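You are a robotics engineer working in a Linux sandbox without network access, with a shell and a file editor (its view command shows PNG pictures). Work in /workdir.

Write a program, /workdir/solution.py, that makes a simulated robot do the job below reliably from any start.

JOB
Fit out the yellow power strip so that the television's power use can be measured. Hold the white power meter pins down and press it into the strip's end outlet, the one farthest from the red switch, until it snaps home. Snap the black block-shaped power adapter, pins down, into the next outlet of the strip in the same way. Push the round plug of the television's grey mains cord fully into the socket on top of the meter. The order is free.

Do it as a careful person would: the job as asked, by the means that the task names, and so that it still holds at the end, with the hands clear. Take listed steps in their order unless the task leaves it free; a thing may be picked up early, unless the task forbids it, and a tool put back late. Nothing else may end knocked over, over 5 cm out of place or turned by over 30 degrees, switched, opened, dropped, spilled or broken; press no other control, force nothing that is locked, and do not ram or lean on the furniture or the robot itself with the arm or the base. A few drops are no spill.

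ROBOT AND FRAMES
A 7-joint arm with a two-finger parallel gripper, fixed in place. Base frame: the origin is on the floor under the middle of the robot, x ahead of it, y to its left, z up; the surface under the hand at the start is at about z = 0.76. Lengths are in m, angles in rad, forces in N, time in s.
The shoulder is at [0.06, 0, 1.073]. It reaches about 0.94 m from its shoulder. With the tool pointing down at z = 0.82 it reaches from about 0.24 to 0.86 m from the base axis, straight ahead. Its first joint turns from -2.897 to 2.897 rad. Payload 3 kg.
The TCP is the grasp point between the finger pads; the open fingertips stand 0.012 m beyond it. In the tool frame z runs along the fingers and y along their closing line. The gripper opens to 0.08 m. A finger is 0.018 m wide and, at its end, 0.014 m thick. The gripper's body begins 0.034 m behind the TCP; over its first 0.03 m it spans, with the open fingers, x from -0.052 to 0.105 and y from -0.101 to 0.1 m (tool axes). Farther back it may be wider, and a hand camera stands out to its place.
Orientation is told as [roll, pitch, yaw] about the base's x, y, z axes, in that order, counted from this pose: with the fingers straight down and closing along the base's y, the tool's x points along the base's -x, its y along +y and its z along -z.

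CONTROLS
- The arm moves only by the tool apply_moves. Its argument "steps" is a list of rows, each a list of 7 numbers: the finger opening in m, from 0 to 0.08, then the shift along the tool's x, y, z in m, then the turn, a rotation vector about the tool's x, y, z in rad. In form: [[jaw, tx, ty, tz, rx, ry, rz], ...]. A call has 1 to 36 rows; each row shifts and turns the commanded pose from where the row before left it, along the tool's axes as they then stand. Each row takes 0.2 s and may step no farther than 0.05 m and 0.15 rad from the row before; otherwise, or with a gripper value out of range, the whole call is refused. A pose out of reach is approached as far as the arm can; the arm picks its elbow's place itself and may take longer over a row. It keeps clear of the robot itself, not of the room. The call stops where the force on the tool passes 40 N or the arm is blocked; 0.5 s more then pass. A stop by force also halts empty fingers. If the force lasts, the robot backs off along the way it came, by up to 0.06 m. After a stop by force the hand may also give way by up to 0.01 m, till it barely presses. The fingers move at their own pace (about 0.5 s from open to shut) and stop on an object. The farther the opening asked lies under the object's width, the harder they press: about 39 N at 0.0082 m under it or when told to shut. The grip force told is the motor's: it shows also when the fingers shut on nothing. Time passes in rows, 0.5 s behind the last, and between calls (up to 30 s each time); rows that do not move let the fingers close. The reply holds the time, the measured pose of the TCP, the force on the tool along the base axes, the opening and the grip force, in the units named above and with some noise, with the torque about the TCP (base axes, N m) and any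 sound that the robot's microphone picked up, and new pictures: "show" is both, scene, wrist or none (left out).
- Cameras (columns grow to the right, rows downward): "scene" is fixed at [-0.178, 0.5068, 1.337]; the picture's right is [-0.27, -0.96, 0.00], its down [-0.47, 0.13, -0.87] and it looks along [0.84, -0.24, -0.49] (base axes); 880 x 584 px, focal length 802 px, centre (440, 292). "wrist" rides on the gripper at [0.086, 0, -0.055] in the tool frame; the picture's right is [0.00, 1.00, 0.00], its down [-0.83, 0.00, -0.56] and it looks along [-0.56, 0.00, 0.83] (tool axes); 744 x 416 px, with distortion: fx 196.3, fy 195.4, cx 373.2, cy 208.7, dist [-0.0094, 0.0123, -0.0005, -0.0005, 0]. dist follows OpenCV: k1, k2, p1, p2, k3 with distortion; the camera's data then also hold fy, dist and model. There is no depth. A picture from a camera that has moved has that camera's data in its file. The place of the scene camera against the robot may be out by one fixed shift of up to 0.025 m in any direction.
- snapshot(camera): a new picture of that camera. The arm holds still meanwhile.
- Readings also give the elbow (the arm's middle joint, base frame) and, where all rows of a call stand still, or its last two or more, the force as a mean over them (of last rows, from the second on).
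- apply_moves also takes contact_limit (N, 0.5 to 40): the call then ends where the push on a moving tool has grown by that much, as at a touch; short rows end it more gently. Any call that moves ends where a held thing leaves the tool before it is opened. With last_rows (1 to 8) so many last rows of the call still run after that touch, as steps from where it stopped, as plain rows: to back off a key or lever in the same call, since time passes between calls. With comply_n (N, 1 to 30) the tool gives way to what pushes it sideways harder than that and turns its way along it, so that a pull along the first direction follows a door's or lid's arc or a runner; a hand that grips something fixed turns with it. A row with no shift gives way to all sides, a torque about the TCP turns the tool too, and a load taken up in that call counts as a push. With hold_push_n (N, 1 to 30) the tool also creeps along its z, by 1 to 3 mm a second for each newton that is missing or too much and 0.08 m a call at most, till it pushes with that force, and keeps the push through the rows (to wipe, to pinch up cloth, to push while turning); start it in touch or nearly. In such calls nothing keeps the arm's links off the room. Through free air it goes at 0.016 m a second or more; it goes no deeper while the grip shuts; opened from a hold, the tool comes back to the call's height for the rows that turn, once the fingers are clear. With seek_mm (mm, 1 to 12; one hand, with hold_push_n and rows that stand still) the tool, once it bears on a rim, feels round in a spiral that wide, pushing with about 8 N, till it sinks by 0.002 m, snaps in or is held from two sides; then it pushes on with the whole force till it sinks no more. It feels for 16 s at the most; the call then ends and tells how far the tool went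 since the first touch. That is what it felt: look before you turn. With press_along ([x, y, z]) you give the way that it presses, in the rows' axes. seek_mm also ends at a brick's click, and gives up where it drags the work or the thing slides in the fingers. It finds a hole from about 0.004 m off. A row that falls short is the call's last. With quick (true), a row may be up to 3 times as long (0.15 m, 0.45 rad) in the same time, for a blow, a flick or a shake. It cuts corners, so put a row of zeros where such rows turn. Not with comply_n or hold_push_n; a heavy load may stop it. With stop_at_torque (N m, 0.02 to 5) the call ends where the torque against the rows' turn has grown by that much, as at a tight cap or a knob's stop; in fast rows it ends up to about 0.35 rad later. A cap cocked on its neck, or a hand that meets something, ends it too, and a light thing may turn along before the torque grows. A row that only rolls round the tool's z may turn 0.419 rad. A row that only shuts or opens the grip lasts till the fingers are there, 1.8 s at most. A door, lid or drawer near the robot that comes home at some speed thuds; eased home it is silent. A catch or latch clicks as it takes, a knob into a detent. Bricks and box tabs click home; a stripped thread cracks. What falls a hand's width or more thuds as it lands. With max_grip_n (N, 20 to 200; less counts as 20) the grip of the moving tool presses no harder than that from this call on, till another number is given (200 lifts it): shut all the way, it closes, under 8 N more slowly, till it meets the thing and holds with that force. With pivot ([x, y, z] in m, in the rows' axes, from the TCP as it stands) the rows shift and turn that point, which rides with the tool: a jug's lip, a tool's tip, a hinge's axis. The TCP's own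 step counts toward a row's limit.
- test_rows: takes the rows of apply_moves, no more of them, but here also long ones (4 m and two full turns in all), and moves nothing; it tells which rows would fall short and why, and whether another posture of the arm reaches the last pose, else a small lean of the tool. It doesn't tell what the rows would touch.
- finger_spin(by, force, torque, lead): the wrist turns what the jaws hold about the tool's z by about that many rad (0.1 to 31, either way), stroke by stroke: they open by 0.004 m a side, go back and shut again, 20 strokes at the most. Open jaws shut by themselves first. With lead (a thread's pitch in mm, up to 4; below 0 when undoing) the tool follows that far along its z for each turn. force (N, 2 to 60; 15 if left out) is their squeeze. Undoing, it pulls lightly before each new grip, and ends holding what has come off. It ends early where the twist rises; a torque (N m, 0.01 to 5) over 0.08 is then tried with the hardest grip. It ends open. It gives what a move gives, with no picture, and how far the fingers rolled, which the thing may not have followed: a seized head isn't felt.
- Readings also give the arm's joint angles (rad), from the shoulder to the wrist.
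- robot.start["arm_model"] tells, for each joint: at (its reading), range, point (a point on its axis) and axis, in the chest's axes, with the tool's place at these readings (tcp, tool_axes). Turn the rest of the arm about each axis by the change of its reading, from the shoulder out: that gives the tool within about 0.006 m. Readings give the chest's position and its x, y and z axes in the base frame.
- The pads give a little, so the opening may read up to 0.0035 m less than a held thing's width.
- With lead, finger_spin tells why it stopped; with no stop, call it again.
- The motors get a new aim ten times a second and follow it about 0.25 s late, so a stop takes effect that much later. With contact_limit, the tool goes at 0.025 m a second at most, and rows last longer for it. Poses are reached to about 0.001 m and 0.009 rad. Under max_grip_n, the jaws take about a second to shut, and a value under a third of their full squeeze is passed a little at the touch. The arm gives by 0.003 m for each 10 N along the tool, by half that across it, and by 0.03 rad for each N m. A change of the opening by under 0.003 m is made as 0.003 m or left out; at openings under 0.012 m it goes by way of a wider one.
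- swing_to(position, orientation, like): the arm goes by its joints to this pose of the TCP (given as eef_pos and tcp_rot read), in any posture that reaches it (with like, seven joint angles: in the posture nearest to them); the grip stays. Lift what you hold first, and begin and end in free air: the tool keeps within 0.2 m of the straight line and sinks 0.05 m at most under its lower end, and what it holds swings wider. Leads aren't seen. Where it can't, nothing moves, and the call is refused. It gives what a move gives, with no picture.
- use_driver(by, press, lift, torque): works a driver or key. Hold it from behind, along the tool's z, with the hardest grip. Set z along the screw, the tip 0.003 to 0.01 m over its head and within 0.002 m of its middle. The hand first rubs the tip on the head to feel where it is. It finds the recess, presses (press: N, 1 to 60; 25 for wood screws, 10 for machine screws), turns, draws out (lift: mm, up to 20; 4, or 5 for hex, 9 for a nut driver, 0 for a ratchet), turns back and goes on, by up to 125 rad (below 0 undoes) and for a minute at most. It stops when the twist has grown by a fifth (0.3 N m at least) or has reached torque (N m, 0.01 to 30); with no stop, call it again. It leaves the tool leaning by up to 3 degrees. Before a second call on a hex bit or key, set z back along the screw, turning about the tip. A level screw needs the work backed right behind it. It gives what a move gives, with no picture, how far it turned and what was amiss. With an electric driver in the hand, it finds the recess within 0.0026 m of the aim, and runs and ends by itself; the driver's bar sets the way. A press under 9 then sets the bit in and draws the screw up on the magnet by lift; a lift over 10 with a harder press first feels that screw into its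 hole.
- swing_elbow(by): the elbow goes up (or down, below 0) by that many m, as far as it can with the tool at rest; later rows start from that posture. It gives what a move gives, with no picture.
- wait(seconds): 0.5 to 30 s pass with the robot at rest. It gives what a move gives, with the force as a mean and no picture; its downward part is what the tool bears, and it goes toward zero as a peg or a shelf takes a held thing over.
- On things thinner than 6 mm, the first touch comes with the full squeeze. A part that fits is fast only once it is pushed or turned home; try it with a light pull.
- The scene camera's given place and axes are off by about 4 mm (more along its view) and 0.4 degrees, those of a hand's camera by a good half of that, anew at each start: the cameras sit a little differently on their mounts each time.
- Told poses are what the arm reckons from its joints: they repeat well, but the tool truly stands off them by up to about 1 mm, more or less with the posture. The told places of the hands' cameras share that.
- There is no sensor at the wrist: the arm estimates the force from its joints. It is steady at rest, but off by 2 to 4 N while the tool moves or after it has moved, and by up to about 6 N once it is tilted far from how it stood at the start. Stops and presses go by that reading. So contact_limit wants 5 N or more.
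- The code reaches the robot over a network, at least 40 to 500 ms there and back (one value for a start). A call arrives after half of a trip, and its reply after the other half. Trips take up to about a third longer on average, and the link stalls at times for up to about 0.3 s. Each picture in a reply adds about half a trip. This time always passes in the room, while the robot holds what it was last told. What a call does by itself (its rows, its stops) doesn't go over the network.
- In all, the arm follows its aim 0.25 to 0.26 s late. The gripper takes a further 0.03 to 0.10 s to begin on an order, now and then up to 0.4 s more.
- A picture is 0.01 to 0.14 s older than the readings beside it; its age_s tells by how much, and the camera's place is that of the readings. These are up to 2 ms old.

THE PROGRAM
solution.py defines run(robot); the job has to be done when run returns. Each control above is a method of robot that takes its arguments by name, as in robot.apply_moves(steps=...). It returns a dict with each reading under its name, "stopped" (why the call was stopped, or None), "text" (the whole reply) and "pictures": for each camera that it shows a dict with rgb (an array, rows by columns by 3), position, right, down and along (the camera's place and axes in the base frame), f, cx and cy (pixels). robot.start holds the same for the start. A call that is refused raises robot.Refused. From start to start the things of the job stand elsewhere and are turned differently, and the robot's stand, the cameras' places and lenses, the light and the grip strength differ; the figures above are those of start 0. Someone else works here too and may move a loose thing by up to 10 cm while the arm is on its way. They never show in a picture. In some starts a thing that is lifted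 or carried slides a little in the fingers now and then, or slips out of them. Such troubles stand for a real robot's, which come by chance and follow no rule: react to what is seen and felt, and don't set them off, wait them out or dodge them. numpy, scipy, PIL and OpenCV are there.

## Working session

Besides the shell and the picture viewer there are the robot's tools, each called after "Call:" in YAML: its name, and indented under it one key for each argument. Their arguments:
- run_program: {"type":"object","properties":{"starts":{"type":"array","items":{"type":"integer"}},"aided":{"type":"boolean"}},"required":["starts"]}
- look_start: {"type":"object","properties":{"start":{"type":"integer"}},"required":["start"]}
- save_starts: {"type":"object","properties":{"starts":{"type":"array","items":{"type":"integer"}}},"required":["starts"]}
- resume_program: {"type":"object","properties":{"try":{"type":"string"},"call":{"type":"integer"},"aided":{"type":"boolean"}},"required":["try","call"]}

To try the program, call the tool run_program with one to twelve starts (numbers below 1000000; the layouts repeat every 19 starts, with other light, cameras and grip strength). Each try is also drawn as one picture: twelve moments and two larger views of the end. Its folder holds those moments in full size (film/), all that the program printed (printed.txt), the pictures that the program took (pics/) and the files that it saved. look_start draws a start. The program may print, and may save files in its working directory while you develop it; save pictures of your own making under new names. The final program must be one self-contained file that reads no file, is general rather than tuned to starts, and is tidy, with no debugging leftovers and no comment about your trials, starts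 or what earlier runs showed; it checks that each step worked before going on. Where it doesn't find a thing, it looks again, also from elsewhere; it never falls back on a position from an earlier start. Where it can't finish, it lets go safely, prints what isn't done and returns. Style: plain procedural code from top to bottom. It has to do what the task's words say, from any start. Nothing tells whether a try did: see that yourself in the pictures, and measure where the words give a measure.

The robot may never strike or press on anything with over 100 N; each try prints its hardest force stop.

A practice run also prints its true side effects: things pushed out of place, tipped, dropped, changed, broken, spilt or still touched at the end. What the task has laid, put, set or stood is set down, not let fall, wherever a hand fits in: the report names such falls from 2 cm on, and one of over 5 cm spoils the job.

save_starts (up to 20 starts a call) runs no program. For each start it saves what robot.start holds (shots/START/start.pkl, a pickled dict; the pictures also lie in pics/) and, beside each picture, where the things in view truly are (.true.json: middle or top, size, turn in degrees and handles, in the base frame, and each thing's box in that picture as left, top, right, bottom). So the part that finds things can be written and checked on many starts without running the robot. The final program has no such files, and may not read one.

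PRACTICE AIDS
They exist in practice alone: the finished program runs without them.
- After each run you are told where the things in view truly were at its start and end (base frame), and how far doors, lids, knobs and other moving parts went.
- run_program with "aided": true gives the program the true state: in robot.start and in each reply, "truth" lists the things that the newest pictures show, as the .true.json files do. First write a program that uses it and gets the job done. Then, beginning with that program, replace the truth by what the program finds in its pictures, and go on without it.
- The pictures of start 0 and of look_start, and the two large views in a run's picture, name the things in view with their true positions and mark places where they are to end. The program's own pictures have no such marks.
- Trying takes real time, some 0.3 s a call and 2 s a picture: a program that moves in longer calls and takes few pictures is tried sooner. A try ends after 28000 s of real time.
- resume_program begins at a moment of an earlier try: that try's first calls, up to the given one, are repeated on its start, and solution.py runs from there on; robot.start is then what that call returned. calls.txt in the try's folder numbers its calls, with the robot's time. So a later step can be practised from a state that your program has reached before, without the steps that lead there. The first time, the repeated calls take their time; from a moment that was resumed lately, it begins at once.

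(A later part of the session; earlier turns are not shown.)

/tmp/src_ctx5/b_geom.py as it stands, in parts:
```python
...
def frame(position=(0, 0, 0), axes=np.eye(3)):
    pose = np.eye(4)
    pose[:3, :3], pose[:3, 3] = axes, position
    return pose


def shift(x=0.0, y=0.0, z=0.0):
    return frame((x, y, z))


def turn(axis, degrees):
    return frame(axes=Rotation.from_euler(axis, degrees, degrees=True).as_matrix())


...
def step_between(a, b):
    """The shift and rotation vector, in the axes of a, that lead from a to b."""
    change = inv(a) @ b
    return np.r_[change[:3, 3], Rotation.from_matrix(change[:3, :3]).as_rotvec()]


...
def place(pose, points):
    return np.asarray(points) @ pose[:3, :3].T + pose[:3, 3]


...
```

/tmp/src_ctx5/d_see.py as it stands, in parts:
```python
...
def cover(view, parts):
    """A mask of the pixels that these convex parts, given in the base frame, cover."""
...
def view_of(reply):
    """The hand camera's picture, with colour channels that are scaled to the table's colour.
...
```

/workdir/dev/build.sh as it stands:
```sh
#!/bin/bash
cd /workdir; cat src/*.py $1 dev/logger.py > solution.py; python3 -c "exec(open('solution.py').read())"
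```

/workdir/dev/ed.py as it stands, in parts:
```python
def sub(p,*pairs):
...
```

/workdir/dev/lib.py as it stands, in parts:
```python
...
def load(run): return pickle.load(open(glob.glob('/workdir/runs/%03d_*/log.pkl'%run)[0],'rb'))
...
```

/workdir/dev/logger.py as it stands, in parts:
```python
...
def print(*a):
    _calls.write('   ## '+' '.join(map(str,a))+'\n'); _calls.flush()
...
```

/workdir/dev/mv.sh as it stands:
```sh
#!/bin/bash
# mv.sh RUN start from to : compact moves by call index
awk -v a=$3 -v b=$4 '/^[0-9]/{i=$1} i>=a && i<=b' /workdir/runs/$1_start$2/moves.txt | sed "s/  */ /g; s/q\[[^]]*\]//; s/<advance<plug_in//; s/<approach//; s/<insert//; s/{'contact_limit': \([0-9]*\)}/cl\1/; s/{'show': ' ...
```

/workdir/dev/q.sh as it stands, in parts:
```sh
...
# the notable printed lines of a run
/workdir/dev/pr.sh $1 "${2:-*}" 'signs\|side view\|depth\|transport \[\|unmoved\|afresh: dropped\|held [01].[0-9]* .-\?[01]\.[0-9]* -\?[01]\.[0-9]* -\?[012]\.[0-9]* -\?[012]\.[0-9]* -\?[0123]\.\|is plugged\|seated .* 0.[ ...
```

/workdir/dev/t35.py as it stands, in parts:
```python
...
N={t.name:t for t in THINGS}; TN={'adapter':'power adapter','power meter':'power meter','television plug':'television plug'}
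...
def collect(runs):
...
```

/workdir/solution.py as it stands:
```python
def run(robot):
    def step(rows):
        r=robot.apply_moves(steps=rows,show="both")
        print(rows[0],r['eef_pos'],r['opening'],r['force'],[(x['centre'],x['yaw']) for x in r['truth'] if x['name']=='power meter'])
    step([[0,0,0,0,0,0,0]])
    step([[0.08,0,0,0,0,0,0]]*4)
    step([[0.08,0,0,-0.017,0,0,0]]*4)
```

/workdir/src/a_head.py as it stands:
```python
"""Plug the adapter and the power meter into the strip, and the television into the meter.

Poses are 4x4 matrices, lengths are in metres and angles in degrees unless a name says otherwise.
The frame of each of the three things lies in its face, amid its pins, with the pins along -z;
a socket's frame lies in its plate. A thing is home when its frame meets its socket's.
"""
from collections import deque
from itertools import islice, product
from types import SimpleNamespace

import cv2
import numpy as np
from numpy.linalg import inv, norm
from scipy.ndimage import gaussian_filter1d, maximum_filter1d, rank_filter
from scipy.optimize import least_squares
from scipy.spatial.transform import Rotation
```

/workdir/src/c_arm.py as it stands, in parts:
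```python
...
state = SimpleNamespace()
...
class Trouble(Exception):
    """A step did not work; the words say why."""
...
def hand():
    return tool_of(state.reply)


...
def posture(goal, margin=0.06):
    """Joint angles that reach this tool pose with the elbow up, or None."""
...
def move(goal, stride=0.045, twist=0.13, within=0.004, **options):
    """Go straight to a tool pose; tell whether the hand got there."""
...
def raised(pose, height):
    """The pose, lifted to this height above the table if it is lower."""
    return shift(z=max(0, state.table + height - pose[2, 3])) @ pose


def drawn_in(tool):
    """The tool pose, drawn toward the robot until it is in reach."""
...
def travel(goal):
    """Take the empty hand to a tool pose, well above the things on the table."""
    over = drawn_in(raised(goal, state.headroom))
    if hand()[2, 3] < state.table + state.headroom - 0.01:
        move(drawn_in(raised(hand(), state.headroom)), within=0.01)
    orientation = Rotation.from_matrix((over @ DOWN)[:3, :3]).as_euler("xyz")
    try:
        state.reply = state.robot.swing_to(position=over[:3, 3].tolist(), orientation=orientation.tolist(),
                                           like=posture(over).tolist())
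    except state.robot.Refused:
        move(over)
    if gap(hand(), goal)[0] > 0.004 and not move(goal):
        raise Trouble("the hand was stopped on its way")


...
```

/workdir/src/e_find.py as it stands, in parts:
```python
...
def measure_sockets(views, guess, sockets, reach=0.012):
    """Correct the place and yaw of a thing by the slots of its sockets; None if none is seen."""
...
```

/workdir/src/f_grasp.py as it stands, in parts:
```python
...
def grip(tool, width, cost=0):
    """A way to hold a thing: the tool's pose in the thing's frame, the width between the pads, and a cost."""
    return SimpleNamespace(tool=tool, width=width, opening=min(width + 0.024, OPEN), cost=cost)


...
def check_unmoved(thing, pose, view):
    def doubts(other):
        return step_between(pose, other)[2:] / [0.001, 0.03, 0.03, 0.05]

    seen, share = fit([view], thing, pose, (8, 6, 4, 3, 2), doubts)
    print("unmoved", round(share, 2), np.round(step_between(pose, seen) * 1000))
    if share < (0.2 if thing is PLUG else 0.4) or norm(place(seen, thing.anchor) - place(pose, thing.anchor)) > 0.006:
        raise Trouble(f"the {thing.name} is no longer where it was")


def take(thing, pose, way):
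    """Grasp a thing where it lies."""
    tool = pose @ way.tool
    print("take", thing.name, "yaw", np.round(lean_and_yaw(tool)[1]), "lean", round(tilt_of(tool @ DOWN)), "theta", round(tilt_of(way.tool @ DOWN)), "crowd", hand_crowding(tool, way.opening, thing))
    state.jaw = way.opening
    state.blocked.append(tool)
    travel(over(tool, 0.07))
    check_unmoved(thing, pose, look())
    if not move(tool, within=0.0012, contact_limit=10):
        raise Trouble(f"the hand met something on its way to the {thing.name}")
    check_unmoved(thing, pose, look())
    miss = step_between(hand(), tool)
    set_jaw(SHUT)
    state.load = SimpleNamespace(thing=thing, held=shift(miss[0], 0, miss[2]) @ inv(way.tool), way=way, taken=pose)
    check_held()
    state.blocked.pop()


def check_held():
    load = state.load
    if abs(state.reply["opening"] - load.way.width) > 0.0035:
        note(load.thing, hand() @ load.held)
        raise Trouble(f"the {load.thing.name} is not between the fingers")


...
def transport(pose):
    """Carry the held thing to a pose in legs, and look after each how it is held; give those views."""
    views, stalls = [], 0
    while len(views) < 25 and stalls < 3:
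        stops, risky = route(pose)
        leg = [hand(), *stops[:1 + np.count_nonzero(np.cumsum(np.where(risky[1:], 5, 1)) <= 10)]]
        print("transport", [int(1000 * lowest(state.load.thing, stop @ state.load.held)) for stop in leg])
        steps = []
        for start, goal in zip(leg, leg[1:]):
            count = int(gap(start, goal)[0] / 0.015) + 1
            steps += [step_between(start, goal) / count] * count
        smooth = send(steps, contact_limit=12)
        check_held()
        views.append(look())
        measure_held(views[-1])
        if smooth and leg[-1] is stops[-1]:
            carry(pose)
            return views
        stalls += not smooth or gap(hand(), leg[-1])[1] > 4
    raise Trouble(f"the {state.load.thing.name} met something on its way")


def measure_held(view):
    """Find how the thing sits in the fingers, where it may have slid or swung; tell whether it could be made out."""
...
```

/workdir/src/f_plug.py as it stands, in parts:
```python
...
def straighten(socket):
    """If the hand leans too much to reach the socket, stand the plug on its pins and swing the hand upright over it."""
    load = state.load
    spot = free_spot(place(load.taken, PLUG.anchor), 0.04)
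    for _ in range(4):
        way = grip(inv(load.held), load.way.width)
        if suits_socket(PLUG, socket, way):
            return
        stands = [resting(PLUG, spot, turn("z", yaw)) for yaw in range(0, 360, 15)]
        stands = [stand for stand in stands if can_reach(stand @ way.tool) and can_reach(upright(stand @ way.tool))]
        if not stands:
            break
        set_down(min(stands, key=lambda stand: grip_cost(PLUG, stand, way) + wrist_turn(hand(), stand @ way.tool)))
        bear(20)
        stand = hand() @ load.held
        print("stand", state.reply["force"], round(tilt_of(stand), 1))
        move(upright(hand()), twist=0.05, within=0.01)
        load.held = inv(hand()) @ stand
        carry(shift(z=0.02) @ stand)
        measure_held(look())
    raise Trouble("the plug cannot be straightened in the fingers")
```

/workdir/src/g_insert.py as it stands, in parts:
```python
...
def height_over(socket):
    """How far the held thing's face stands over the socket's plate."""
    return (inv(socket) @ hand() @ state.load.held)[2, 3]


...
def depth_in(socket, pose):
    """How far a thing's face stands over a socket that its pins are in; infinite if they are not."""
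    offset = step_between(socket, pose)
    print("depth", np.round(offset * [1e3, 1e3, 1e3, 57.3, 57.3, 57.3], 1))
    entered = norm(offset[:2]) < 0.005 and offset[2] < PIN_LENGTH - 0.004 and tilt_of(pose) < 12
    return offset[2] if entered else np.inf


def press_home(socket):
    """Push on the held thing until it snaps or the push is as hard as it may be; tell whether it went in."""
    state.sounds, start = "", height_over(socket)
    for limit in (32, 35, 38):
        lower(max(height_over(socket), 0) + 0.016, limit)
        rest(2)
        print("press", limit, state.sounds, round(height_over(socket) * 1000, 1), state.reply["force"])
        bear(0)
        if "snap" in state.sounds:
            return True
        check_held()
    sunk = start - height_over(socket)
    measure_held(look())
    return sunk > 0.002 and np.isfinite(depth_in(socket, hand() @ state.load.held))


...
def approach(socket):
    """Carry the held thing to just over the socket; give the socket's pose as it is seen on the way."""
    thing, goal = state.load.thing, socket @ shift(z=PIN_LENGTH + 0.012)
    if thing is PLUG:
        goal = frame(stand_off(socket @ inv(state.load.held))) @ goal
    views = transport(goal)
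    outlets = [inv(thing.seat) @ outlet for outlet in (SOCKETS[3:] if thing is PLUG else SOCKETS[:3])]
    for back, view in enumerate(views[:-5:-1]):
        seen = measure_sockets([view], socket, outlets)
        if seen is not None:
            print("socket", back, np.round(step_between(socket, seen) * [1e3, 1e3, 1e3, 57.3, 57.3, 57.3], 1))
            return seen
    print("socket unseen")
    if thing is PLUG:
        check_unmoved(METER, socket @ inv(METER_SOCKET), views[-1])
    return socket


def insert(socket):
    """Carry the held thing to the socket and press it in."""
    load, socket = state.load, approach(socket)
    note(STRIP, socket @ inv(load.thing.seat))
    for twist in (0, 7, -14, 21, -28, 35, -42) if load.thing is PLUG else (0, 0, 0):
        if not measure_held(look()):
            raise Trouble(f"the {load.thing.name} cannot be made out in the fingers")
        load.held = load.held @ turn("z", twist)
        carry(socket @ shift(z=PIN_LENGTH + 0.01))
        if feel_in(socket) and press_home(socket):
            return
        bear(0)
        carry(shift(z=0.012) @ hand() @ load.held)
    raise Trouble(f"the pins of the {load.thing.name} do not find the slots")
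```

```bash
cd /workdir/dev; cat > /tmp/e1.py <<'EOF'
import sys; sys.path.insert(0,'/workdir/dev')
from ed import sub
sub('f_grasp.py',('''    seen, share = fit([view], thing, pose, (8, 6, 4, 3, 2), doubts)
''','''    if state.load is not None:
        held = cover(view, [place(view.tool @ state.load.held, part) for part in state.load.thing.parts])
        view.clear &= 1 - cv2.dilate(held, np.ones((7, 7)))
    seen, share = fit([view], thing, pose, (8, 6, 4, 3, 2), doubts)
'''),
('''        measure_held(views[-1])
        if smooth and''','''        measure_held(views[-1])
        if gap(load.held, inv(load.way.tool))[1] > 15 and posture(pose @ inv(load.held)) is None:
            raise Trouble(f"the {load.thing.name} has swung in the fingers")
        if smooth and'''),
("    views, stalls = [], 0\n","    load, views, stalls = state.load, [], 0\n"),
('''raise Trouble(f"the {state.load.thing.name} met something on its way")''','''raise Trouble(f"the {load.thing.name} met something on its way")'''))
sub('f_plug.py',('''        way = grip(inv(load.held), load.way.width)
''','''        way = load.way = grip(inv(load.held), load.way.width)
'''),('''        load.held = inv(hand()) @ stand
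''','''        load.held = inv(hand()) @ stand
'''))
sub('g_insert.py',(('    for back, view in enumerate','def insert'),'''    for view in views[:-5:-1]:
        seen = measure_sockets([view], socket, outlets)
        if seen is not None:
            print("socket", len(views) - 1 - [id(v) for v in views].index(id(view)), np.round(step_between(socket, seen) * [1e3, 1e3, 1e3, 57.3, 57.3, 57.3], 1))
            socket = seen
            break
    if seen is None or view is not views[-1]:
        check_unmoved(METER if thing is PLUG else STRIP, socket @ inv(thing.seat), views[-1])
    return socket


'''),
("norm(offset[:2]) < 0.005 and offset[2] < PIN_LENGTH - 0.004 and","norm(offset[:2]) < 0.015 and -0.005 < offset[2] < PIN_LENGTH - 0.004 and"),
('''    state.sounds, start = "", height_over(socket)
''','''    start = height_over(socket)
'''),
('''        check_held()
    sunk =''','''        check_held()
        if height_over(socket) < -0.008:
            raise Trouble("the socket is no longer where it was")
    sunk ='''))
sub('f_grasp.py',('''    state.jaw = way.opening
    state.blocked.append(tool)''','''    state.jaw, state.sounds = way.opening, ""
    state.blocked.append(tool)'''))
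sub('c_arm.py',('''        move(drawn_in(raised(hand(), state.headroom)), within=0.01)
''','''        lifted = raised(hand(), state.headroom)
        with suppress(OutOfReach):
            lifted = drawn_in(lifted)
        move(lifted, within=0.01)
'''))
sub('a_head.py',("from itertools","from contextlib import suppress\nfrom itertools"))
EOF
python3 /tmp/e1.py; cat > t41.py <<'EOF'
from t35 import *
import t35
E=collect(range(25,29)); out=[]
t35.print=lambda *a:out.append('%.2f/%.0f'%(a[1],norm(a[2][:3])))
for j,(d,i,k,r,t) in enumerate(E):
    plug=k['thing']=='television plug'
    b=[x for x in r['truth'] if x['name']==('meter outlet' if plug else 'power board')]
    if not b or not(j+1==len(E) or E[j+1][0]!=d or E[j+1][1]-i>3) or E[j-1][1]<i-3 or k['thing']=='adapter': continue
    b=b[0]; state.mount=k['mount']; state.load=SimpleNamespace(thing=N[k['thing']],held=k['before'])
    pose=frame([*b['centre'][:2],0.7953])@turn('z',b['yaw'])@shift(-.002 if plug else 0.145); out.clear()
    for dx,dy in ((0,0),(.02,0),(-.02,0),(.06,0),(-.06,0),(0,.02),(0,-.05)):
        try: check_unmoved(METER if plug else STRIP,pose@shift(dx,dy),view_of(r))
        except Trouble: out[-1]+='!'
    print(d,i,k['thing'][:7],'  '.join(out))
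EOF
python3 t41.py
```

```text
025_start10 117 power m 1.00/2  0.17/0!  0.73/10!  0.16/0!  0.00/0!  0.35/7!  0.14/11!
025_start13 123 power m 1.00/1  0.19/0!  0.73/9!  0.17/0!  0.00/0!  0.41/10!  0.15/14!
025_start13 226 televis 0.98/1  0.68/5  0.82/1  0.47/5  0.75/5  0.14/6!  0.25/1!
025_start16 165 power m 1.00/2  0.24/1!  0.26/10!  0.63/1  0.17/23!  0.33/9!  0.12/13!
025_start16 203 power m 0.91/2  0.75/8!  0.69/4!  0.75/3!  0.66/7!  0.89/18!  0.16/10!
025_start16 247 power m 1.00/2  0.24/1!  0.21/3!  0.63/0  0.18/25!  0.32/9!  0.10/9!
025_start17 272 power m 1.00/1  0.20/1!  0.71/10!  0.18/1!  0.00/0!  0.38/8!  0.11/10!
025_start17 357 televis 1.00/2  0.84/4  0.90/5  0.41/2  0.87/5  0.16/3!  0.05/3!
025_start4 116 power m 1.00/0  0.22/0!  0.71/11!  0.18/0!  0.00/0!  0.42/11!  0.16/16!
025_start4 209 televis 1.00/2  0.55/2  0.70/2  0.46/1  0.80/12!  0.14/1!  0.24/4!
025_start9 123 power m 1.00/2  0.17/1!  0.72/10!  0.16/1!  0.00/0!  0.39/8!  0.11/10!
025_start9 294 televis 0.99/1  0.49/1  0.48/3  0.35/2!  0.57/6!  0.25/2!  0.08/4!
026_start10 120 power m 1.00/1  1.00/1  1.00/1  1.00/1  0.89/12!  0.11/1!  0.00/0!
026_start10 181 power m 1.00/1  0.17/0!  0.69/10!  0.17/0!  0.00/0!  0.39/9!  0.11/9!
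026_start10 301 televis 0.90/1  0.50/4  0.70/2  0.26/2!  0.66/4  0.19/1!  0.20/1!
026_start16 187 power m 1.00/1  0.19/1!  0.69/9!  0.17/1!  0.00/0!  0.41/10!  0.11/10!
026_start16 394 televis 0.80/1  0.42/2  0.40/5  0.33/1!  0.46/10!  0.32/2!  0.11/4!
026_start16 484 televis 0.74/7!  0.31/6!  0.40/5!  0.00/0!  0.48/2  0.72/13!  0.27/6!
026_start16 583 televis 1.00/1  0.62/8!  0.69/4  0.39/3!  0.50/1  0.25/1!  0.10/7!
026_start16 669 televis 0.67/1  0.00/0!  0.55/9!  0.20/9!  0.20/3!  0.12/5!  0.12/7!
026_start16 755 televis 1.00/1  0.79/2  0.95/8!  0.42/1  0.88/2  0.14/4!  0.08/5!
026_start6 176 power m 1.00/1  0.17/1!  0.00/0!  0.12/1!  0.00/0!  0.50/9!  0.10/6!
026_start6 282 televis 0.98/2  0.80/8!  1.00/5  0.48/2  0.00/3!  0.08/3!  0.10/3!
026_start9 134 power m 1.00/1  0.17/1!  0.68/9!  0.16/0!  0.00/0!  0.39/8!  0.14/13!
026_start9 209 televis 0.98/1  0.53/5  0.45/4  0.39/4!  0.55/7!  0.23/2!  0.09/4!
028_start10 139 power m 1.00/1  0.17/0!  0.69/10!  0.17/0!  0.00/0!  0.42/10!  0.11/10!
028_start10 270 televis 0.98/1  0.50/2  0.79/13!  0.44/2  0.40/6!  0.25/8!  0.18/2!
028_start11 142 power m 1.00/2  0.20/1!  0.71/6!  0.17/1!  0.00/0!  0.39/9!  0.11/12!
028_start11 258 televis 0.98/1  0.66/10!  0.70/3  0.38/1!  0.78/13!  0.21/7!  0.24/1!
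028_start12 132 power m 1.00/1  0.19/1!  0.74/11!  0.17/1!  0.00/0!  0.36/8!  0.14/11!
028_start12 254 televis 0.99/0  0.65/8!  0.72/1  0.41/3  0.67/10!  0.20/0!  0.12/2!
028_start14 140 power m 1.00/1  0.22/0!  0.69/9!  0.17/0!  0.00/0!  0.39/9!  0.11/10!
028_start14 300 televis 0.98/1  0.73/7!  0.80/1  0.48/4  0.73/10!  0.14/2!  0.08/4!
028_start16 198 power m 1.00/1  0.22/1!  0.72/10!  0.17/1!  0.00/0!  0.41/12!  0.13/12!
028_start16 354 televis 1.00/2  0.50/5  0.49/8!  0.35/0!  0.50/10!  0.25/1!  0.10/2!
028_start2 144 power m 1.00/1  0.22/1!  0.72/10!  0.17/1!  0.00/0!  0.39/9!  0.11/11!
028_start2 271 televis 0.99/1  0.48/2  0.55/1  0.35/1!  0.57/8!  0.26/3!  0.12/2!
028_start3 148 power m 1.00/1  0.20/1!  0.72/7!  0.18/1!  0.05/4!  0.42/11!  0.09/10!
028_start3 262 televis 1.00/2  0.86/3  0.89/5  0.43/0  0.90/3  0.18/3!  0.10/1!
028_start8 416 power m 1.00/1  0.17/1!  0.74/10!  0.18/1!  0.00/0!  0.39/9!  0.14/15!
028_start8 530 televis 0.99/1  0.59/8!  0.65/1  0.38/5!  0.72/4  0.23/7!  0.23/1!
```

```bash
cd /workdir; dev/build.sh
```

```text
(no output)
```

Call:
run_program:
  starts: [114,115,118,119,121,127,129,131,132]
  aided: true

```text
start 114: the program ran to its end; ended at 1297 s after 620 calls; force stops 0; side effects: none; picture: runs/030_start114/film.png
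truly, at the start (base frame, m): second board outlet middle [0.493, 0.57, 0.794], turned -33.0 degrees; right board outlet middle [0.6, 0.5, 0.794], turned -33.0 degrees; television plug middle [0.626, 0.359, 0.783], turned 152.0 degrees; meter outlet middle [0.427, 0.336, 0.82], turned -52.0 degrees; meter reset key middle [0.416, 0.381, 0.81], slid to -0.0 (shut 0.0, open 0.001); power meter middle [0.409, 0.359, 0.782], turned -52.0 degrees; meter mode key middle [0.402, 0.4, 0.804], slid to -0.0 (shut 0.0, open 0.001); power adapter middle [0.379, 0.506, 0.791], turned -45.0 degrees; light pen plug middle [0.732, 0.168, 0.767], turned 45.0 degrees
truly, at the end (base frame, m): television plug middle [0.52, 0.373, 0.775], turned 119.0 degrees; meter outlet middle [0.618, 0.522, 0.838], turned -28.0 degrees; meter mode key middle [0.568, 0.57, 0.84], slid to -0.0 (shut 0.0, open 0.001); power adapter middle [0.501, 0.581, 0.811], turned -28.0 degrees; meter reset key middle [0.589, 0.559, 0.84], slid to -0.0 (shut 0.0, open 0.001); power meter middle [0.586, 0.539, 0.809], turned -28.0 degrees; power board middle [0.488, 0.592, 0.777], turned -28.0 degrees; power board switch middle [0.35, 0.665, 0.796], turned to 12.0 degrees (shut -12.0, open 12.0); coiled av lead middle [0.444, 0.808, 0.806], turned -53.0 degrees; gamepad plug middle [0.756, 0.521, 0.791], turned -91.0 degrees; gamepad cord middle [0.772, 0.595, 0.767]; phono plug middle [0.719, 0.736, 0.765], turned -37.0 degrees; phono plug middle [0.731, 0.75, 0.765], turned -27.0 degrees; adapter cord middle [0.785, 0.703, 0.77]; short white lead middle [0.416, 0.888, 0.806]; coiled lead middle [0.502, 0.905, 0.808], turned -37.0 degrees
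truly, parts that move: meter reset key slides from 0 (shut) to 1 (open) mm: -0 at the start, -0 to -0 on the way, -0 at the end; meter mode key slides from 0 (shut) to 1 (open) mm: -0 at the start, -0 to -0 on the way, -0 at the end; power board switch turns from -12 (shut) to 12 (open) degrees: 12 at the start, 12 to 12 on the way, 12 at the end; console power switch slides from 0 (shut) to 12 (open) mm: 12 at the start, 12 to 12 on the way, 12 at the end; console reset button slides from 0 (shut) to 3 (open) mm: -0 at the start, -0 to -0 on the way, -0 at the end; television remote power key slides from 0 (shut) to 1 (open) mm: -0 at the start, -0 to -0 on the way, -0 at the end; television remote one key slides from 0 (shut) to 1 (open) mm: -0 at the start, -0 to -0 on the way, -0 at the end; television remote source key slides from 0 (shut) to 1 (open) mm: -0 at the start, -0 to -0 on the way, -0 at the end
CRASH s(steps=rows, **options)
                  ~~~~~~~~~~~~~~~~~~~~~~~^^^^^^^^^^^^^^^^^^^^^^^
  File "solution.py", line 1409, in call
    if len(s.log)>globals().get('_CAP',620): raise SystemError('dev cap')
                                             ^^^^^^^^^^^^^^^^^^^^^^^^^^^^
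SystemError: dev cap

start 115: the program ran to its end; ended at 574 s after 297 calls; force stops 0; side effects: none; picture: runs/030_start115/film.png
truly, at the start (base frame, m): second board outlet middle [0.493, 0.57, 0.794], turned -33.0 degrees; right board outlet middle [0.6, 0.5, 0.794], turned -33.0 degrees; television plug middle [0.587, 0.216, 0.786], turned -72.0 degrees; meter outlet middle [0.427, 0.337, 0.82], turned -52.0 degrees
truly, at the end (base frame, m): television plug middle [0.603, 0.498, 0.857], turned -33.0 degrees; meter outlet middle [0.602, 0.498, 0.838], turned -33.0 degrees; meter reset key middle [0.577, 0.537, 0.84], slid to -0.0 (shut 0.0, open 0.001); meter mode key middle [0.557, 0.55, 0.84], slid to -0.0 (shut 0.0, open 0.001); power meter middle [0.572, 0.518, 0.809], turned -33.0 degrees; power adapter middle [0.491, 0.566, 0.811], turned -33.0 degrees; gamepad plug middle [0.756, 0.521, 0.791], turned -91.0 degrees; power board middle [0.478, 0.578, 0.777], turned -33.0 degrees; gamepad cord middle [0.772, 0.595, 0.767]; game cartridge middle [0.901, 0.474, 0.828], turned -91.0 degrees; phono plug middle [0.718, 0.736, 0.765], turned -37.0 degrees; sixteen-bit game console middle [0.891, 0.474, 0.794], turned -91.0 degrees; adapter cord middle [0.785, 0.702, 0.771]; power board switch middle [0.347, 0.663, 0.796], turned to 12.0 degrees (shut -12.0, open 12.0); phono plug middle [0.731, 0.75, 0.765], turned -27.0 degrees; universal remote right key middle [0.767, 0.786, 0.779], slid to -0.0 (shut 0.0, open 0.001)
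truly, parts that move: power board switch turns from -12 (shut) to 12 (open) degrees: 12 at the start, 12 to 12 on the way, 12 at the end; meter mode key slides from 0 (shut) to 1 (open) mm: -0 at the start, -0 to -0 on the way, -0 at the end; meter reset key slides from 0 (shut) to 1 (open) mm: -0 at the start, -0 to -0 on the way, -0 at the end; universal remote mute key slides from 0 (shut) to 1 (open) mm: -0 at the start, -0 to -0 on the way, -0 at the end; console power switch slides from 0 (shut) to 12 (open) mm: 12 at the start, 12 to 12 on the way, 12 at the end; console reset button slides from 0 (shut) to 3 (open) mm: -0 at the start, -0 to -0 on the way, -0 at the end; television remote power key slides from 0 (shut) to 1 (open) mm: -0 at the start, -0 to -0 on the way, -0 at the end; television remote source key slides from 0 (shut) to 1 (open) mm: -0 at the start, -0 to -0 on the way, -0 at the end

start 118: the program ran to its end; ended at 572 s after 322 calls; force stops 0; side effects: none; picture: runs/030_start118/film.png
truly, at the start (base frame, m): second board outlet middle [0.564, 0.57, 0.794], turned -33.0 degrees; right board outlet middle [0.671, 0.5, 0.794], turned -33.0 degrees; television plug middle [0.636, 0.24, 0.784], turned -172.0 degrees; meter outlet middle [0.498, 0.336, 0.82], turned -52.0 degrees
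truly, at the end (base frame, m): television plug middle [0.674, 0.499, 0.857], turned -34.0 degrees; meter outlet middle [0.673, 0.498, 0.838], turned -33.0 degrees; meter reset key middle [0.648, 0.538, 0.84], slid to -0.0 (shut 0.0, open 0.001); meter mode key middle [0.628, 0.551, 0.84], slid to -0.0 (shut 0.0, open 0.001); power meter middle [0.643, 0.518, 0.809], turned -33.0 degrees; power adapter middle [0.562, 0.567, 0.811], turned -33.0 degrees; gamepad plug middle [0.826, 0.521, 0.791], turned -91.0 degrees; power board middle [0.549, 0.579, 0.777], turned -33.0 degrees; gamepad cord middle [0.843, 0.595, 0.767]; console power switch middle [0.933, 0.434, 0.832], slid to 0.012 (shut 0.0, open 0.012); game cartridge middle [0.972, 0.474, 0.828], turned -91.0 degrees; phono plug middle [0.789, 0.736, 0.765], turned -37.0 degrees; adapter cord middle [0.856, 0.702, 0.771]; sixteen-bit game console middle [0.962, 0.474, 0.794], turned -91.0 degrees; phono plug middle [0.802, 0.75, 0.765], turned -27.0 degrees; phono plug middle [0.92, 0.312, 0.765], turned 164.0 degrees
truly, parts that move: power board switch turns from -12 (shut) to 12 (open) degrees: 12 at the start, 12 to 12 on the way, 12 at the end; meter mode key slides from 0 (shut) to 1 (open) mm: -0 at the start, -0 to -0 on the way, -0 at the end; meter reset key slides from 0 (shut) to 1 (open) mm: -0 at the start, -0 to -0 on the way, -0 at the end; console power switch slides from 0 (shut) to 12 (open) mm: 12 at the start, 12 to 12 on the way, 12 at the end; console reset button slides from 0 (shut) to 3 (open) mm: -0 at the start, -0 to -0 on the way, -0 at the end; television remote power key slides from 0 (shut) to 1 (open) mm: -0 at the start, -0 to -0 on the way, -0 at the end; television remote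 one key slides from 0 (shut) to 1 (open) mm: -0 at the start, -0 to -0 on the way, -0 at the end; television remote source key slides from 0 (shut) to 1 (open) mm: -0 at the start, -0 to -0 on the way, -0 at the end

start 119: the program ran to its end; ended at 594 s after 303 calls; force stops 0; side effects: none; picture: runs/030_start119/film.png
truly, at the start (base frame, m): second board outlet middle [0.528, 0.605, 0.794], turned -33.0 degrees; right board outlet middle [0.635, 0.536, 0.794], turned -33.0 degrees; television plug middle [0.695, 0.335, 0.794], turned 168.0 degrees; meter outlet middle [0.462, 0.372, 0.82], turned -52.0 degrees
truly, at the end (base frame, m): television plug middle [0.635, 0.532, 0.857], turned -34.0 degrees; meter outlet middle [0.636, 0.533, 0.838], turned -34.0 degrees; meter reset key middle [0.612, 0.573, 0.84], slid to -0.0 (shut 0.0, open 0.001); meter mode key middle [0.592, 0.587, 0.84], slid to -0.0 (shut 0.0, open 0.001); power meter middle [0.606, 0.553, 0.809], turned -34.0 degrees; power adapter middle [0.525, 0.602, 0.811], turned -33.0 degrees; gamepad plug middle [0.791, 0.557, 0.791], turned -91.0 degrees; power board middle [0.513, 0.614, 0.777], turned -33.0 degrees; gamepad cord middle [0.808, 0.63, 0.767]; game cartridge middle [0.936, 0.509, 0.828], turned -91.0 degrees; phono plug middle [0.754, 0.771, 0.765], turned -37.0 degrees; adapter cord middle [0.82, 0.738, 0.771]; sixteen-bit game console middle [0.926, 0.509, 0.794], turned -91.0 degrees; phono plug middle [0.766, 0.786, 0.765], turned -27.0 degrees; phono plug middle [0.884, 0.348, 0.765], turned 164.0 degrees; universal remote right key middle [0.802, 0.822, 0.779], slid to -0.0 (shut 0.0, open 0.001)
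truly, parts that move: meter reset key slides from 0 (shut) to 1 (open) mm: -0 at the start, -0 to -0 on the way, -0 at the end; meter mode key slides from 0 (shut) to 1 (open) mm: -0 at the start, -0 to -0 on the way, -0 at the end; power board switch turns from -12 (shut) to 12 (open) degrees: 12 at the start, 12 to 12 on the way, 12 at the end; universal remote mute key slides from 0 (shut) to 1 (open) mm: -0 at the start, -0 to -0 on the way, -0 at the end; console power switch slides from 0 (shut) to 12 (open) mm: 12 at the start, 12 to 12 on the way, 12 at the end; console reset button slides from 0 (shut) to 3 (open) mm: -0 at the start, -0 to -0 on the way, -0 at the end; television remote source key slides from 0 (shut) to 1 (open) mm: -0 at the start, -0 to -0 on the way, -0 at the end; television remote power key slides from 0 (shut) to 1 (open) mm: -0 at the start, -0 to -0 on the way, -0 at the end

start 121: the program ran to its end; ended at 535 s after 267 calls; force stops 0; side effects: none; picture: runs/030_start121/film.png
truly, at the start (base frame, m): second board outlet middle [0.493, 0.57, 0.794], turned -33.0 degrees; right board outlet middle [0.6, 0.5, 0.794], turned -33.0 degrees; television plug middle [0.601, 0.346, 0.783], turned 63.0 degrees; meter outlet middle [0.427, 0.336, 0.82], turned -52.0 degrees; meter reset key middle [0.416, 0.381, 0.81], slid to -0.0 (shut 0.0, open 0.001); power meter middle [0.409, 0.359, 0.782], turned -52.0 degrees; meter mode key middle [0.402, 0.4, 0.804], slid to -0.0 (shut 0.0, open 0.001); light pen plug middle [0.732, 0.168, 0.767], turned 45.0 degrees
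truly, at the end (base frame, m): television plug middle [0.603, 0.496, 0.857], turned -33.0 degrees; meter outlet middle [0.603, 0.495, 0.838], turned -33.0 degrees; meter reset key middle [0.577, 0.535, 0.84], slid to -0.0 (shut 0.0, open 0.001); meter mode key middle [0.557, 0.548, 0.84], slid to -0.0 (shut 0.0, open 0.001); power meter middle [0.572, 0.515, 0.809], turned -33.0 degrees; power adapter middle [0.491, 0.564, 0.811], turned -33.0 degrees; gamepad plug middle [0.756, 0.521, 0.791], turned -91.0 degrees; power board middle [0.479, 0.576, 0.777], turned -33.0 degrees; gamepad cord middle [0.772, 0.595, 0.767]; console power switch middle [0.862, 0.434, 0.832], slid to 0.012 (shut 0.0, open 0.012); console reset button middle [0.862, 0.402, 0.831], slid to -0.0 (shut 0.0, open 0.003); game cartridge middle [0.901, 0.474, 0.828], turned -91.0 degrees; phono plug middle [0.719, 0.736, 0.765], turned -37.0 degrees; sixteen-bit game console middle [0.891, 0.474, 0.794], turned -91.0 degrees; adapter cord middle [0.785, 0.701, 0.771]; phono plug middle [0.731, 0.75, 0.765], turned -27.0 degrees
truly, parts that move: meter reset key slides from 0 (shut) to 1 (open) mm: -0 at the start, -0 to -0 on the way, -0 at the end; meter mode key slides from 0 (shut) to 1 (open) mm: -0 at the start, -0 to -0 on the way, -0 at the end; power board switch turns from -12 (shut) to 12 (open) degrees: 12 at the start, 12 to 12 on the way, 12 at the end; console power switch slides from 0 (shut) to 12 (open) mm: 12 at the start, 12 to 12 on the way, 12 at the end; console reset button slides from 0 (shut) to 3 (open) mm: -0 at the start, -0 to -0 on the way, -0 at the end; universal remote mute key slides from 0 (shut) to 1 (open) mm: -0 at the start, -0 to -0 on the way, -0 at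 the end; universal remote louder key slides from 0 (shut) to 1 (open) mm: -0 at the start, -0 to -0 on the way, -0 at the end; television remote power key slides from 0 (shut) to 1 (open) mm: -0 at the start, -0 to -0 on the way, -0 at the end

start 127: the program ran to its end; ended at 1081 s after 501 calls; force stops 0; side effects: none; picture: runs/030_start127/film.png
truly, at the start (base frame, m): second board outlet middle [0.493, 0.57, 0.794], turned -33.0 degrees; right board outlet middle [0.6, 0.5, 0.794], turned -33.0 degrees; television plug middle [0.533, 0.294, 0.786], turned 165.0 degrees; meter outlet middle [0.427, 0.337, 0.82], turned -52.0 degrees; meter reset key middle [0.416, 0.382, 0.81], slid to -0.0 (shut 0.0, open 0.001); power meter middle [0.409, 0.359, 0.782], turned -52.0 degrees; meter mode key middle [0.402, 0.4, 0.804], slid to -0.0 (shut 0.0, open 0.001); power adapter middle [0.379, 0.506, 0.791], turned -45.0 degrees
truly, at the end (base frame, m): television plug middle [0.602, 0.497, 0.857], turned -32.0 degrees; meter outlet middle [0.602, 0.496, 0.838], turned -32.0 degrees; meter reset key middle [0.576, 0.536, 0.84], slid to -0.0 (shut 0.0, open 0.001); meter mode key middle [0.556, 0.549, 0.84], slid to -0.0 (shut 0.0, open 0.001); power meter middle [0.571, 0.516, 0.809], turned -32.0 degrees; power adapter middle [0.49, 0.565, 0.811], turned -33.0 degrees; gamepad plug middle [0.756, 0.521, 0.791], turned -91.0 degrees; power board middle [0.478, 0.578, 0.777], turned -33.0 degrees; gamepad cord middle [0.772, 0.595, 0.767]; game cartridge middle [0.901, 0.474, 0.828], turned -91.0 degrees; phono plug middle [0.718, 0.736, 0.765], turned -37.0 degrees; sixteen-bit game console middle [0.891, 0.474, 0.794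], turned -91.0 degrees; adapter cord middle [0.785, 0.702, 0.771]; phono plug middle [0.731, 0.75, 0.765], turned -27.0 degrees; phono plug middle [0.849, 0.312, 0.765], turned 164.0 degrees; universal remote right key middle [0.767, 0.786, 0.779], slid to -0.0 (shut 0.0, open 0.001)
truly, parts that move: meter reset key slides from 0 (shut) to 1 (open) mm: -0 at the start, -0 to -0 on the way, -0 at the end; meter mode key slides from 0 (shut) to 1 (open) mm: -0 at the start, -0 to -0 on the way, -0 at the end; power board switch turns from -12 (shut) to 12 (open) degrees: 12 at the start, 12 to 12 on the way, 12 at the end; console power switch slides from 0 (shut) to 12 (open) mm: 12 at the start, 12 to 12 on the way, 12 at the end; console reset button slides from 0 (shut) to 3 (open) mm: -0 at the start, -0 to -0 on the way, -0 at the end; universal remote mute key slides from 0 (shut) to 1 (open) mm: -0 at the start, -0 to -0 on the way, -0 at the end; universal remote louder key slides from 0 (shut) to 1 (open) mm: -0 at the start, -0 to -0 on the way, -0 at the end; television remote power key slides from 0 (shut) to 1 (open) mm: -0 at the start, -0 to -0 on the way, -0 at the end

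start 129: the program ran to its end; ended at 555 s after 274 calls; force stops 0; side effects: none; picture: runs/030_start129/film.png
truly, at the start (base frame, m): second board outlet middle [0.493, 0.499, 0.794], turned -33.0 degrees; right board outlet middle [0.6, 0.429, 0.794], turned -33.0 degrees; television plug middle [0.456, 0.127, 0.793], turned 58.0 degrees; meter outlet middle [0.427, 0.266, 0.82], turned -52.0 degrees; power adapter middle [0.379, 0.436, 0.791], turned -45.0 degrees; power board switch middle [0.348, 0.593, 0.796], turned to 12.0 degrees (shut -12.0, open 12.0); meter mode key middle [0.402, 0.329, 0.804], slid to -0.0 (shut 0.0, open 0.001); meter reset key middle [0.416, 0.311, 0.81], slid to -0.0 (shut 0.0, open 0.001); power board middle [0.479, 0.508, 0.777], turned -33.0 degrees; power meter middle [0.409, 0.288, 0.782], turned -52.0 degrees; coiled av lead middle [0.444, 0.737, 0.806], turned -53.0 degrees
truly, at the end (base frame, m): television plug middle [0.603, 0.427, 0.858], turned -33.0 degrees; meter outlet middle [0.602, 0.425, 0.838], turned -33.0 degrees; meter reset key middle [0.577, 0.465, 0.84], slid to -0.0 (shut 0.0, open 0.001); meter mode key middle [0.557, 0.478, 0.84], slid to -0.0 (shut 0.0, open 0.001); power meter middle [0.572, 0.445, 0.809], turned -33.0 degrees; power adapter middle [0.491, 0.495, 0.811], turned -33.0 degrees; gamepad plug middle [0.756, 0.45, 0.791], turned -91.0 degrees; power board middle [0.479, 0.507, 0.777], turned -33.0 degrees; gamepad cord middle [0.772, 0.524, 0.767]; console power switch middle [0.862, 0.364, 0.832], slid to 0.012 (shut 0.0, open 0.012); game cartridge middle [0.901, 0.403, 0.828], turned -91.0 degrees; phono plug middle [0.719, 0.665, 0.765],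 turned -37.0 degrees; sixteen-bit game console middle [0.891, 0.403, 0.794], turned -91.0 degrees; adapter cord middle [0.785, 0.631, 0.771]; power board switch middle [0.348, 0.592, 0.796], turned to 12.0 degrees (shut -12.0, open 12.0); phono plug middle [0.731, 0.679, 0.765], turned -27.0 degrees
truly, parts that move: power board switch turns from -12 (shut) to 12 (open) degrees: 12 at the start, 12 to 12 on the way, 12 at the end; meter mode key slides from 0 (shut) to 1 (open) mm: -0 at the start, -0 to -0 on the way, -0 at the end; meter reset key slides from 0 (shut) to 1 (open) mm: -0 at the start, -0 to -0 on the way, -0 at the end; universal remote mute key slides from 0 (shut) to 1 (open) mm: -0 at the start, -0 to -0 on the way, -0 at the end; console power switch slides from 0 (shut) to 12 (open) mm: 12 at the start, 12 to 12 on the way, 12 at the end; console reset button slides from 0 (shut) to 3 (open) mm: -0 at the start, -0 to -0 on the way, -0 at the end

start 131: the program ran to its end; ended at 473 s after 268 calls; force stops 0; side effects: none; picture: runs/030_start131/film.png
truly, at the start (base frame, m): second board outlet middle [0.493, 0.499, 0.794], turned -33.0 degrees; right board outlet middle [0.6, 0.429, 0.794], turned -33.0 degrees; television plug middle [0.508, 0.087, 0.789], turned -91.0 degrees; meter outlet middle [0.427, 0.266, 0.82], turned -52.0 degrees; power meter middle [0.409, 0.288, 0.782], turned -52.0 degrees; meter reset key middle [0.416, 0.311, 0.81], slid to -0.0 (shut 0.0, open 0.001); meter mode key middle [0.402, 0.329, 0.804], slid to -0.0 (shut 0.0, open 0.001)
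truly, at the end (base frame, m): television plug middle [0.602, 0.427, 0.857], turned -33.0 degrees; meter outlet middle [0.602, 0.426, 0.838], turned -33.0 degrees; meter reset key middle [0.577, 0.466, 0.84], slid to -0.0 (shut 0.0, open 0.001); meter mode key middle [0.556, 0.479, 0.84], slid to -0.0 (shut 0.0, open 0.001); power meter middle [0.571, 0.446, 0.809], turned -33.0 degrees; power adapter middle [0.491, 0.496, 0.81], turned -33.0 degrees; gamepad plug middle [0.756, 0.45, 0.791], turned -91.0 degrees; power board middle [0.478, 0.507, 0.777], turned -33.0 degrees; gamepad cord middle [0.772, 0.524, 0.767]; game cartridge middle [0.901, 0.403, 0.828], turned -91.0 degrees; phono plug middle [0.719, 0.665, 0.765], turned -37.0 degrees; sixteen-bit game console middle [0.891, 0.403, 0.794], turned -91.0 degrees; adapter cord middle [0.785, 0.631, 0.771]; power board switch middle [0.347, 0.593, 0.796], turned to 12.0 degrees (shut -12.0, open 12.0); phono plug middle [0.731, 0.679, 0.765], turned -27.0 degrees; phono plug middle [0.849, 0.241, 0.765], turned 164.0 degrees
truly, parts that move: meter reset key slides from 0 (shut) to 1 (open) mm: -0 at the start, -0 to -0 on the way, -0 at the end; meter mode key slides from 0 (shut) to 1 (open) mm: -0 at the start, -0 to -0 on the way, -0 at the end; console reset button slides from 0 (shut) to 3 (open) mm: -0 at the start, -0 to -0 on the way, -0 at the end; console power switch slides from 0 (shut) to 12 (open) mm: 12 at the start, 12 to 12 on the way, 12 at the end; power board switch turns from -12 (shut) to 12 (open) degrees: 12 at the start, 12 to 12 on the way, 12 at the end; universal remote louder key slides from 0 (shut) to 1 (open) mm: -0 at the start, -0 to -0 on the way, -0 at the end; universal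 remote mute key slides from 0 (shut) to 1 (open) mm: -0 at the start, -0 to -0 on the way, -0 at the end; television remote power key slides from 0 (shut) to 1 (open) mm: -0 at the start, -0 to -0 on the way, -0 at the end

start 132: the program ran to its end; ended at 601 s after 318 calls; force stops 0; side effects: none; picture: runs/030_start132/film.png
truly, at the start (base frame, m): second board outlet middle [0.493, 0.641, 0.794], turned -33.0 degrees; right board outlet middle [0.6, 0.571, 0.794], turned -33.0 degrees; television plug middle [0.548, 0.289, 0.793], turned 141.0 degrees; meter outlet middle [0.427, 0.407, 0.82], turned -52.0 degrees; meter reset key middle [0.416, 0.452, 0.81], slid to -0.0 (shut 0.0, open 0.001); power meter middle [0.409, 0.429, 0.782], turned -52.0 degrees; meter mode key middle [0.402, 0.47, 0.804], slid to -0.0 (shut 0.0, open 0.001); light pen plug middle [0.732, 0.238, 0.767], turned 45.0 degrees
truly, at the end (base frame, m): television plug middle [0.604, 0.571, 0.858], turned -33.0 degrees; meter outlet middle [0.604, 0.57, 0.838], turned -33.0 degrees; meter reset key middle [0.579, 0.61, 0.84], slid to -0.0 (shut 0.0, open 0.001); meter mode key middle [0.559, 0.623, 0.84], slid to -0.0 (shut 0.0, open 0.001); power meter middle [0.573, 0.59, 0.809], turned -33.0 degrees; power adapter middle [0.492, 0.638, 0.811], turned -33.0 degrees; gamepad plug middle [0.756, 0.592, 0.791], turned -91.0 degrees; power board middle [0.48, 0.65, 0.777], turned -33.0 degrees; gamepad cord middle [0.772, 0.665, 0.767]; game cartridge middle [0.901, 0.544, 0.828], turned -91.0 degrees; phono plug middle [0.719, 0.806, 0.765], turned -37.0 degrees; adapter cord middle [0.785, 0.772, 0.771]; sixteen-bit game console middle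 [0.891, 0.544, 0.794], turned -91.0 degrees; phono plug middle [0.731, 0.821, 0.765], turned -27.0 degrees; phono plug middle [0.849, 0.383, 0.765], turned 164.0 degrees; universal remote right key middle [0.767, 0.857, 0.779], slid to -0.0 (shut 0.0, open 0.001)
truly, parts that move: meter reset key slides from 0 (shut) to 1 (open) mm: -0 at the start, -0 to -0 on the way, -0 at the end; meter mode key slides from 0 (shut) to 1 (open) mm: -0 at the start, -0 to -0 on the way, -0 at the end; console reset button slides from 0 (shut) to 3 (open) mm: -0 at the start, -0 to -0 on the way, -0 at the end; console power switch slides from 0 (shut) to 12 (open) mm: 12 at the start, 12 to 12 on the way, 12 at the end; power board switch turns from -12 (shut) to 12 (open) degrees: 12 at the start, 12 to 12 on the way, 12 at the end; television remote power key slides from 0 (shut) to 1 (open) mm: -0 at the start, -0 to -0 on the way, -0 at the end; television remote one key slides from 0 (shut) to 1 (open) mm: -0 at the start, -0 to -0 on the way, -0 at the end; television remote source key slides from 0 (shut) to 1 (open) mm: -0 at the start, -0 to -0 on the way, -0 at the end
```

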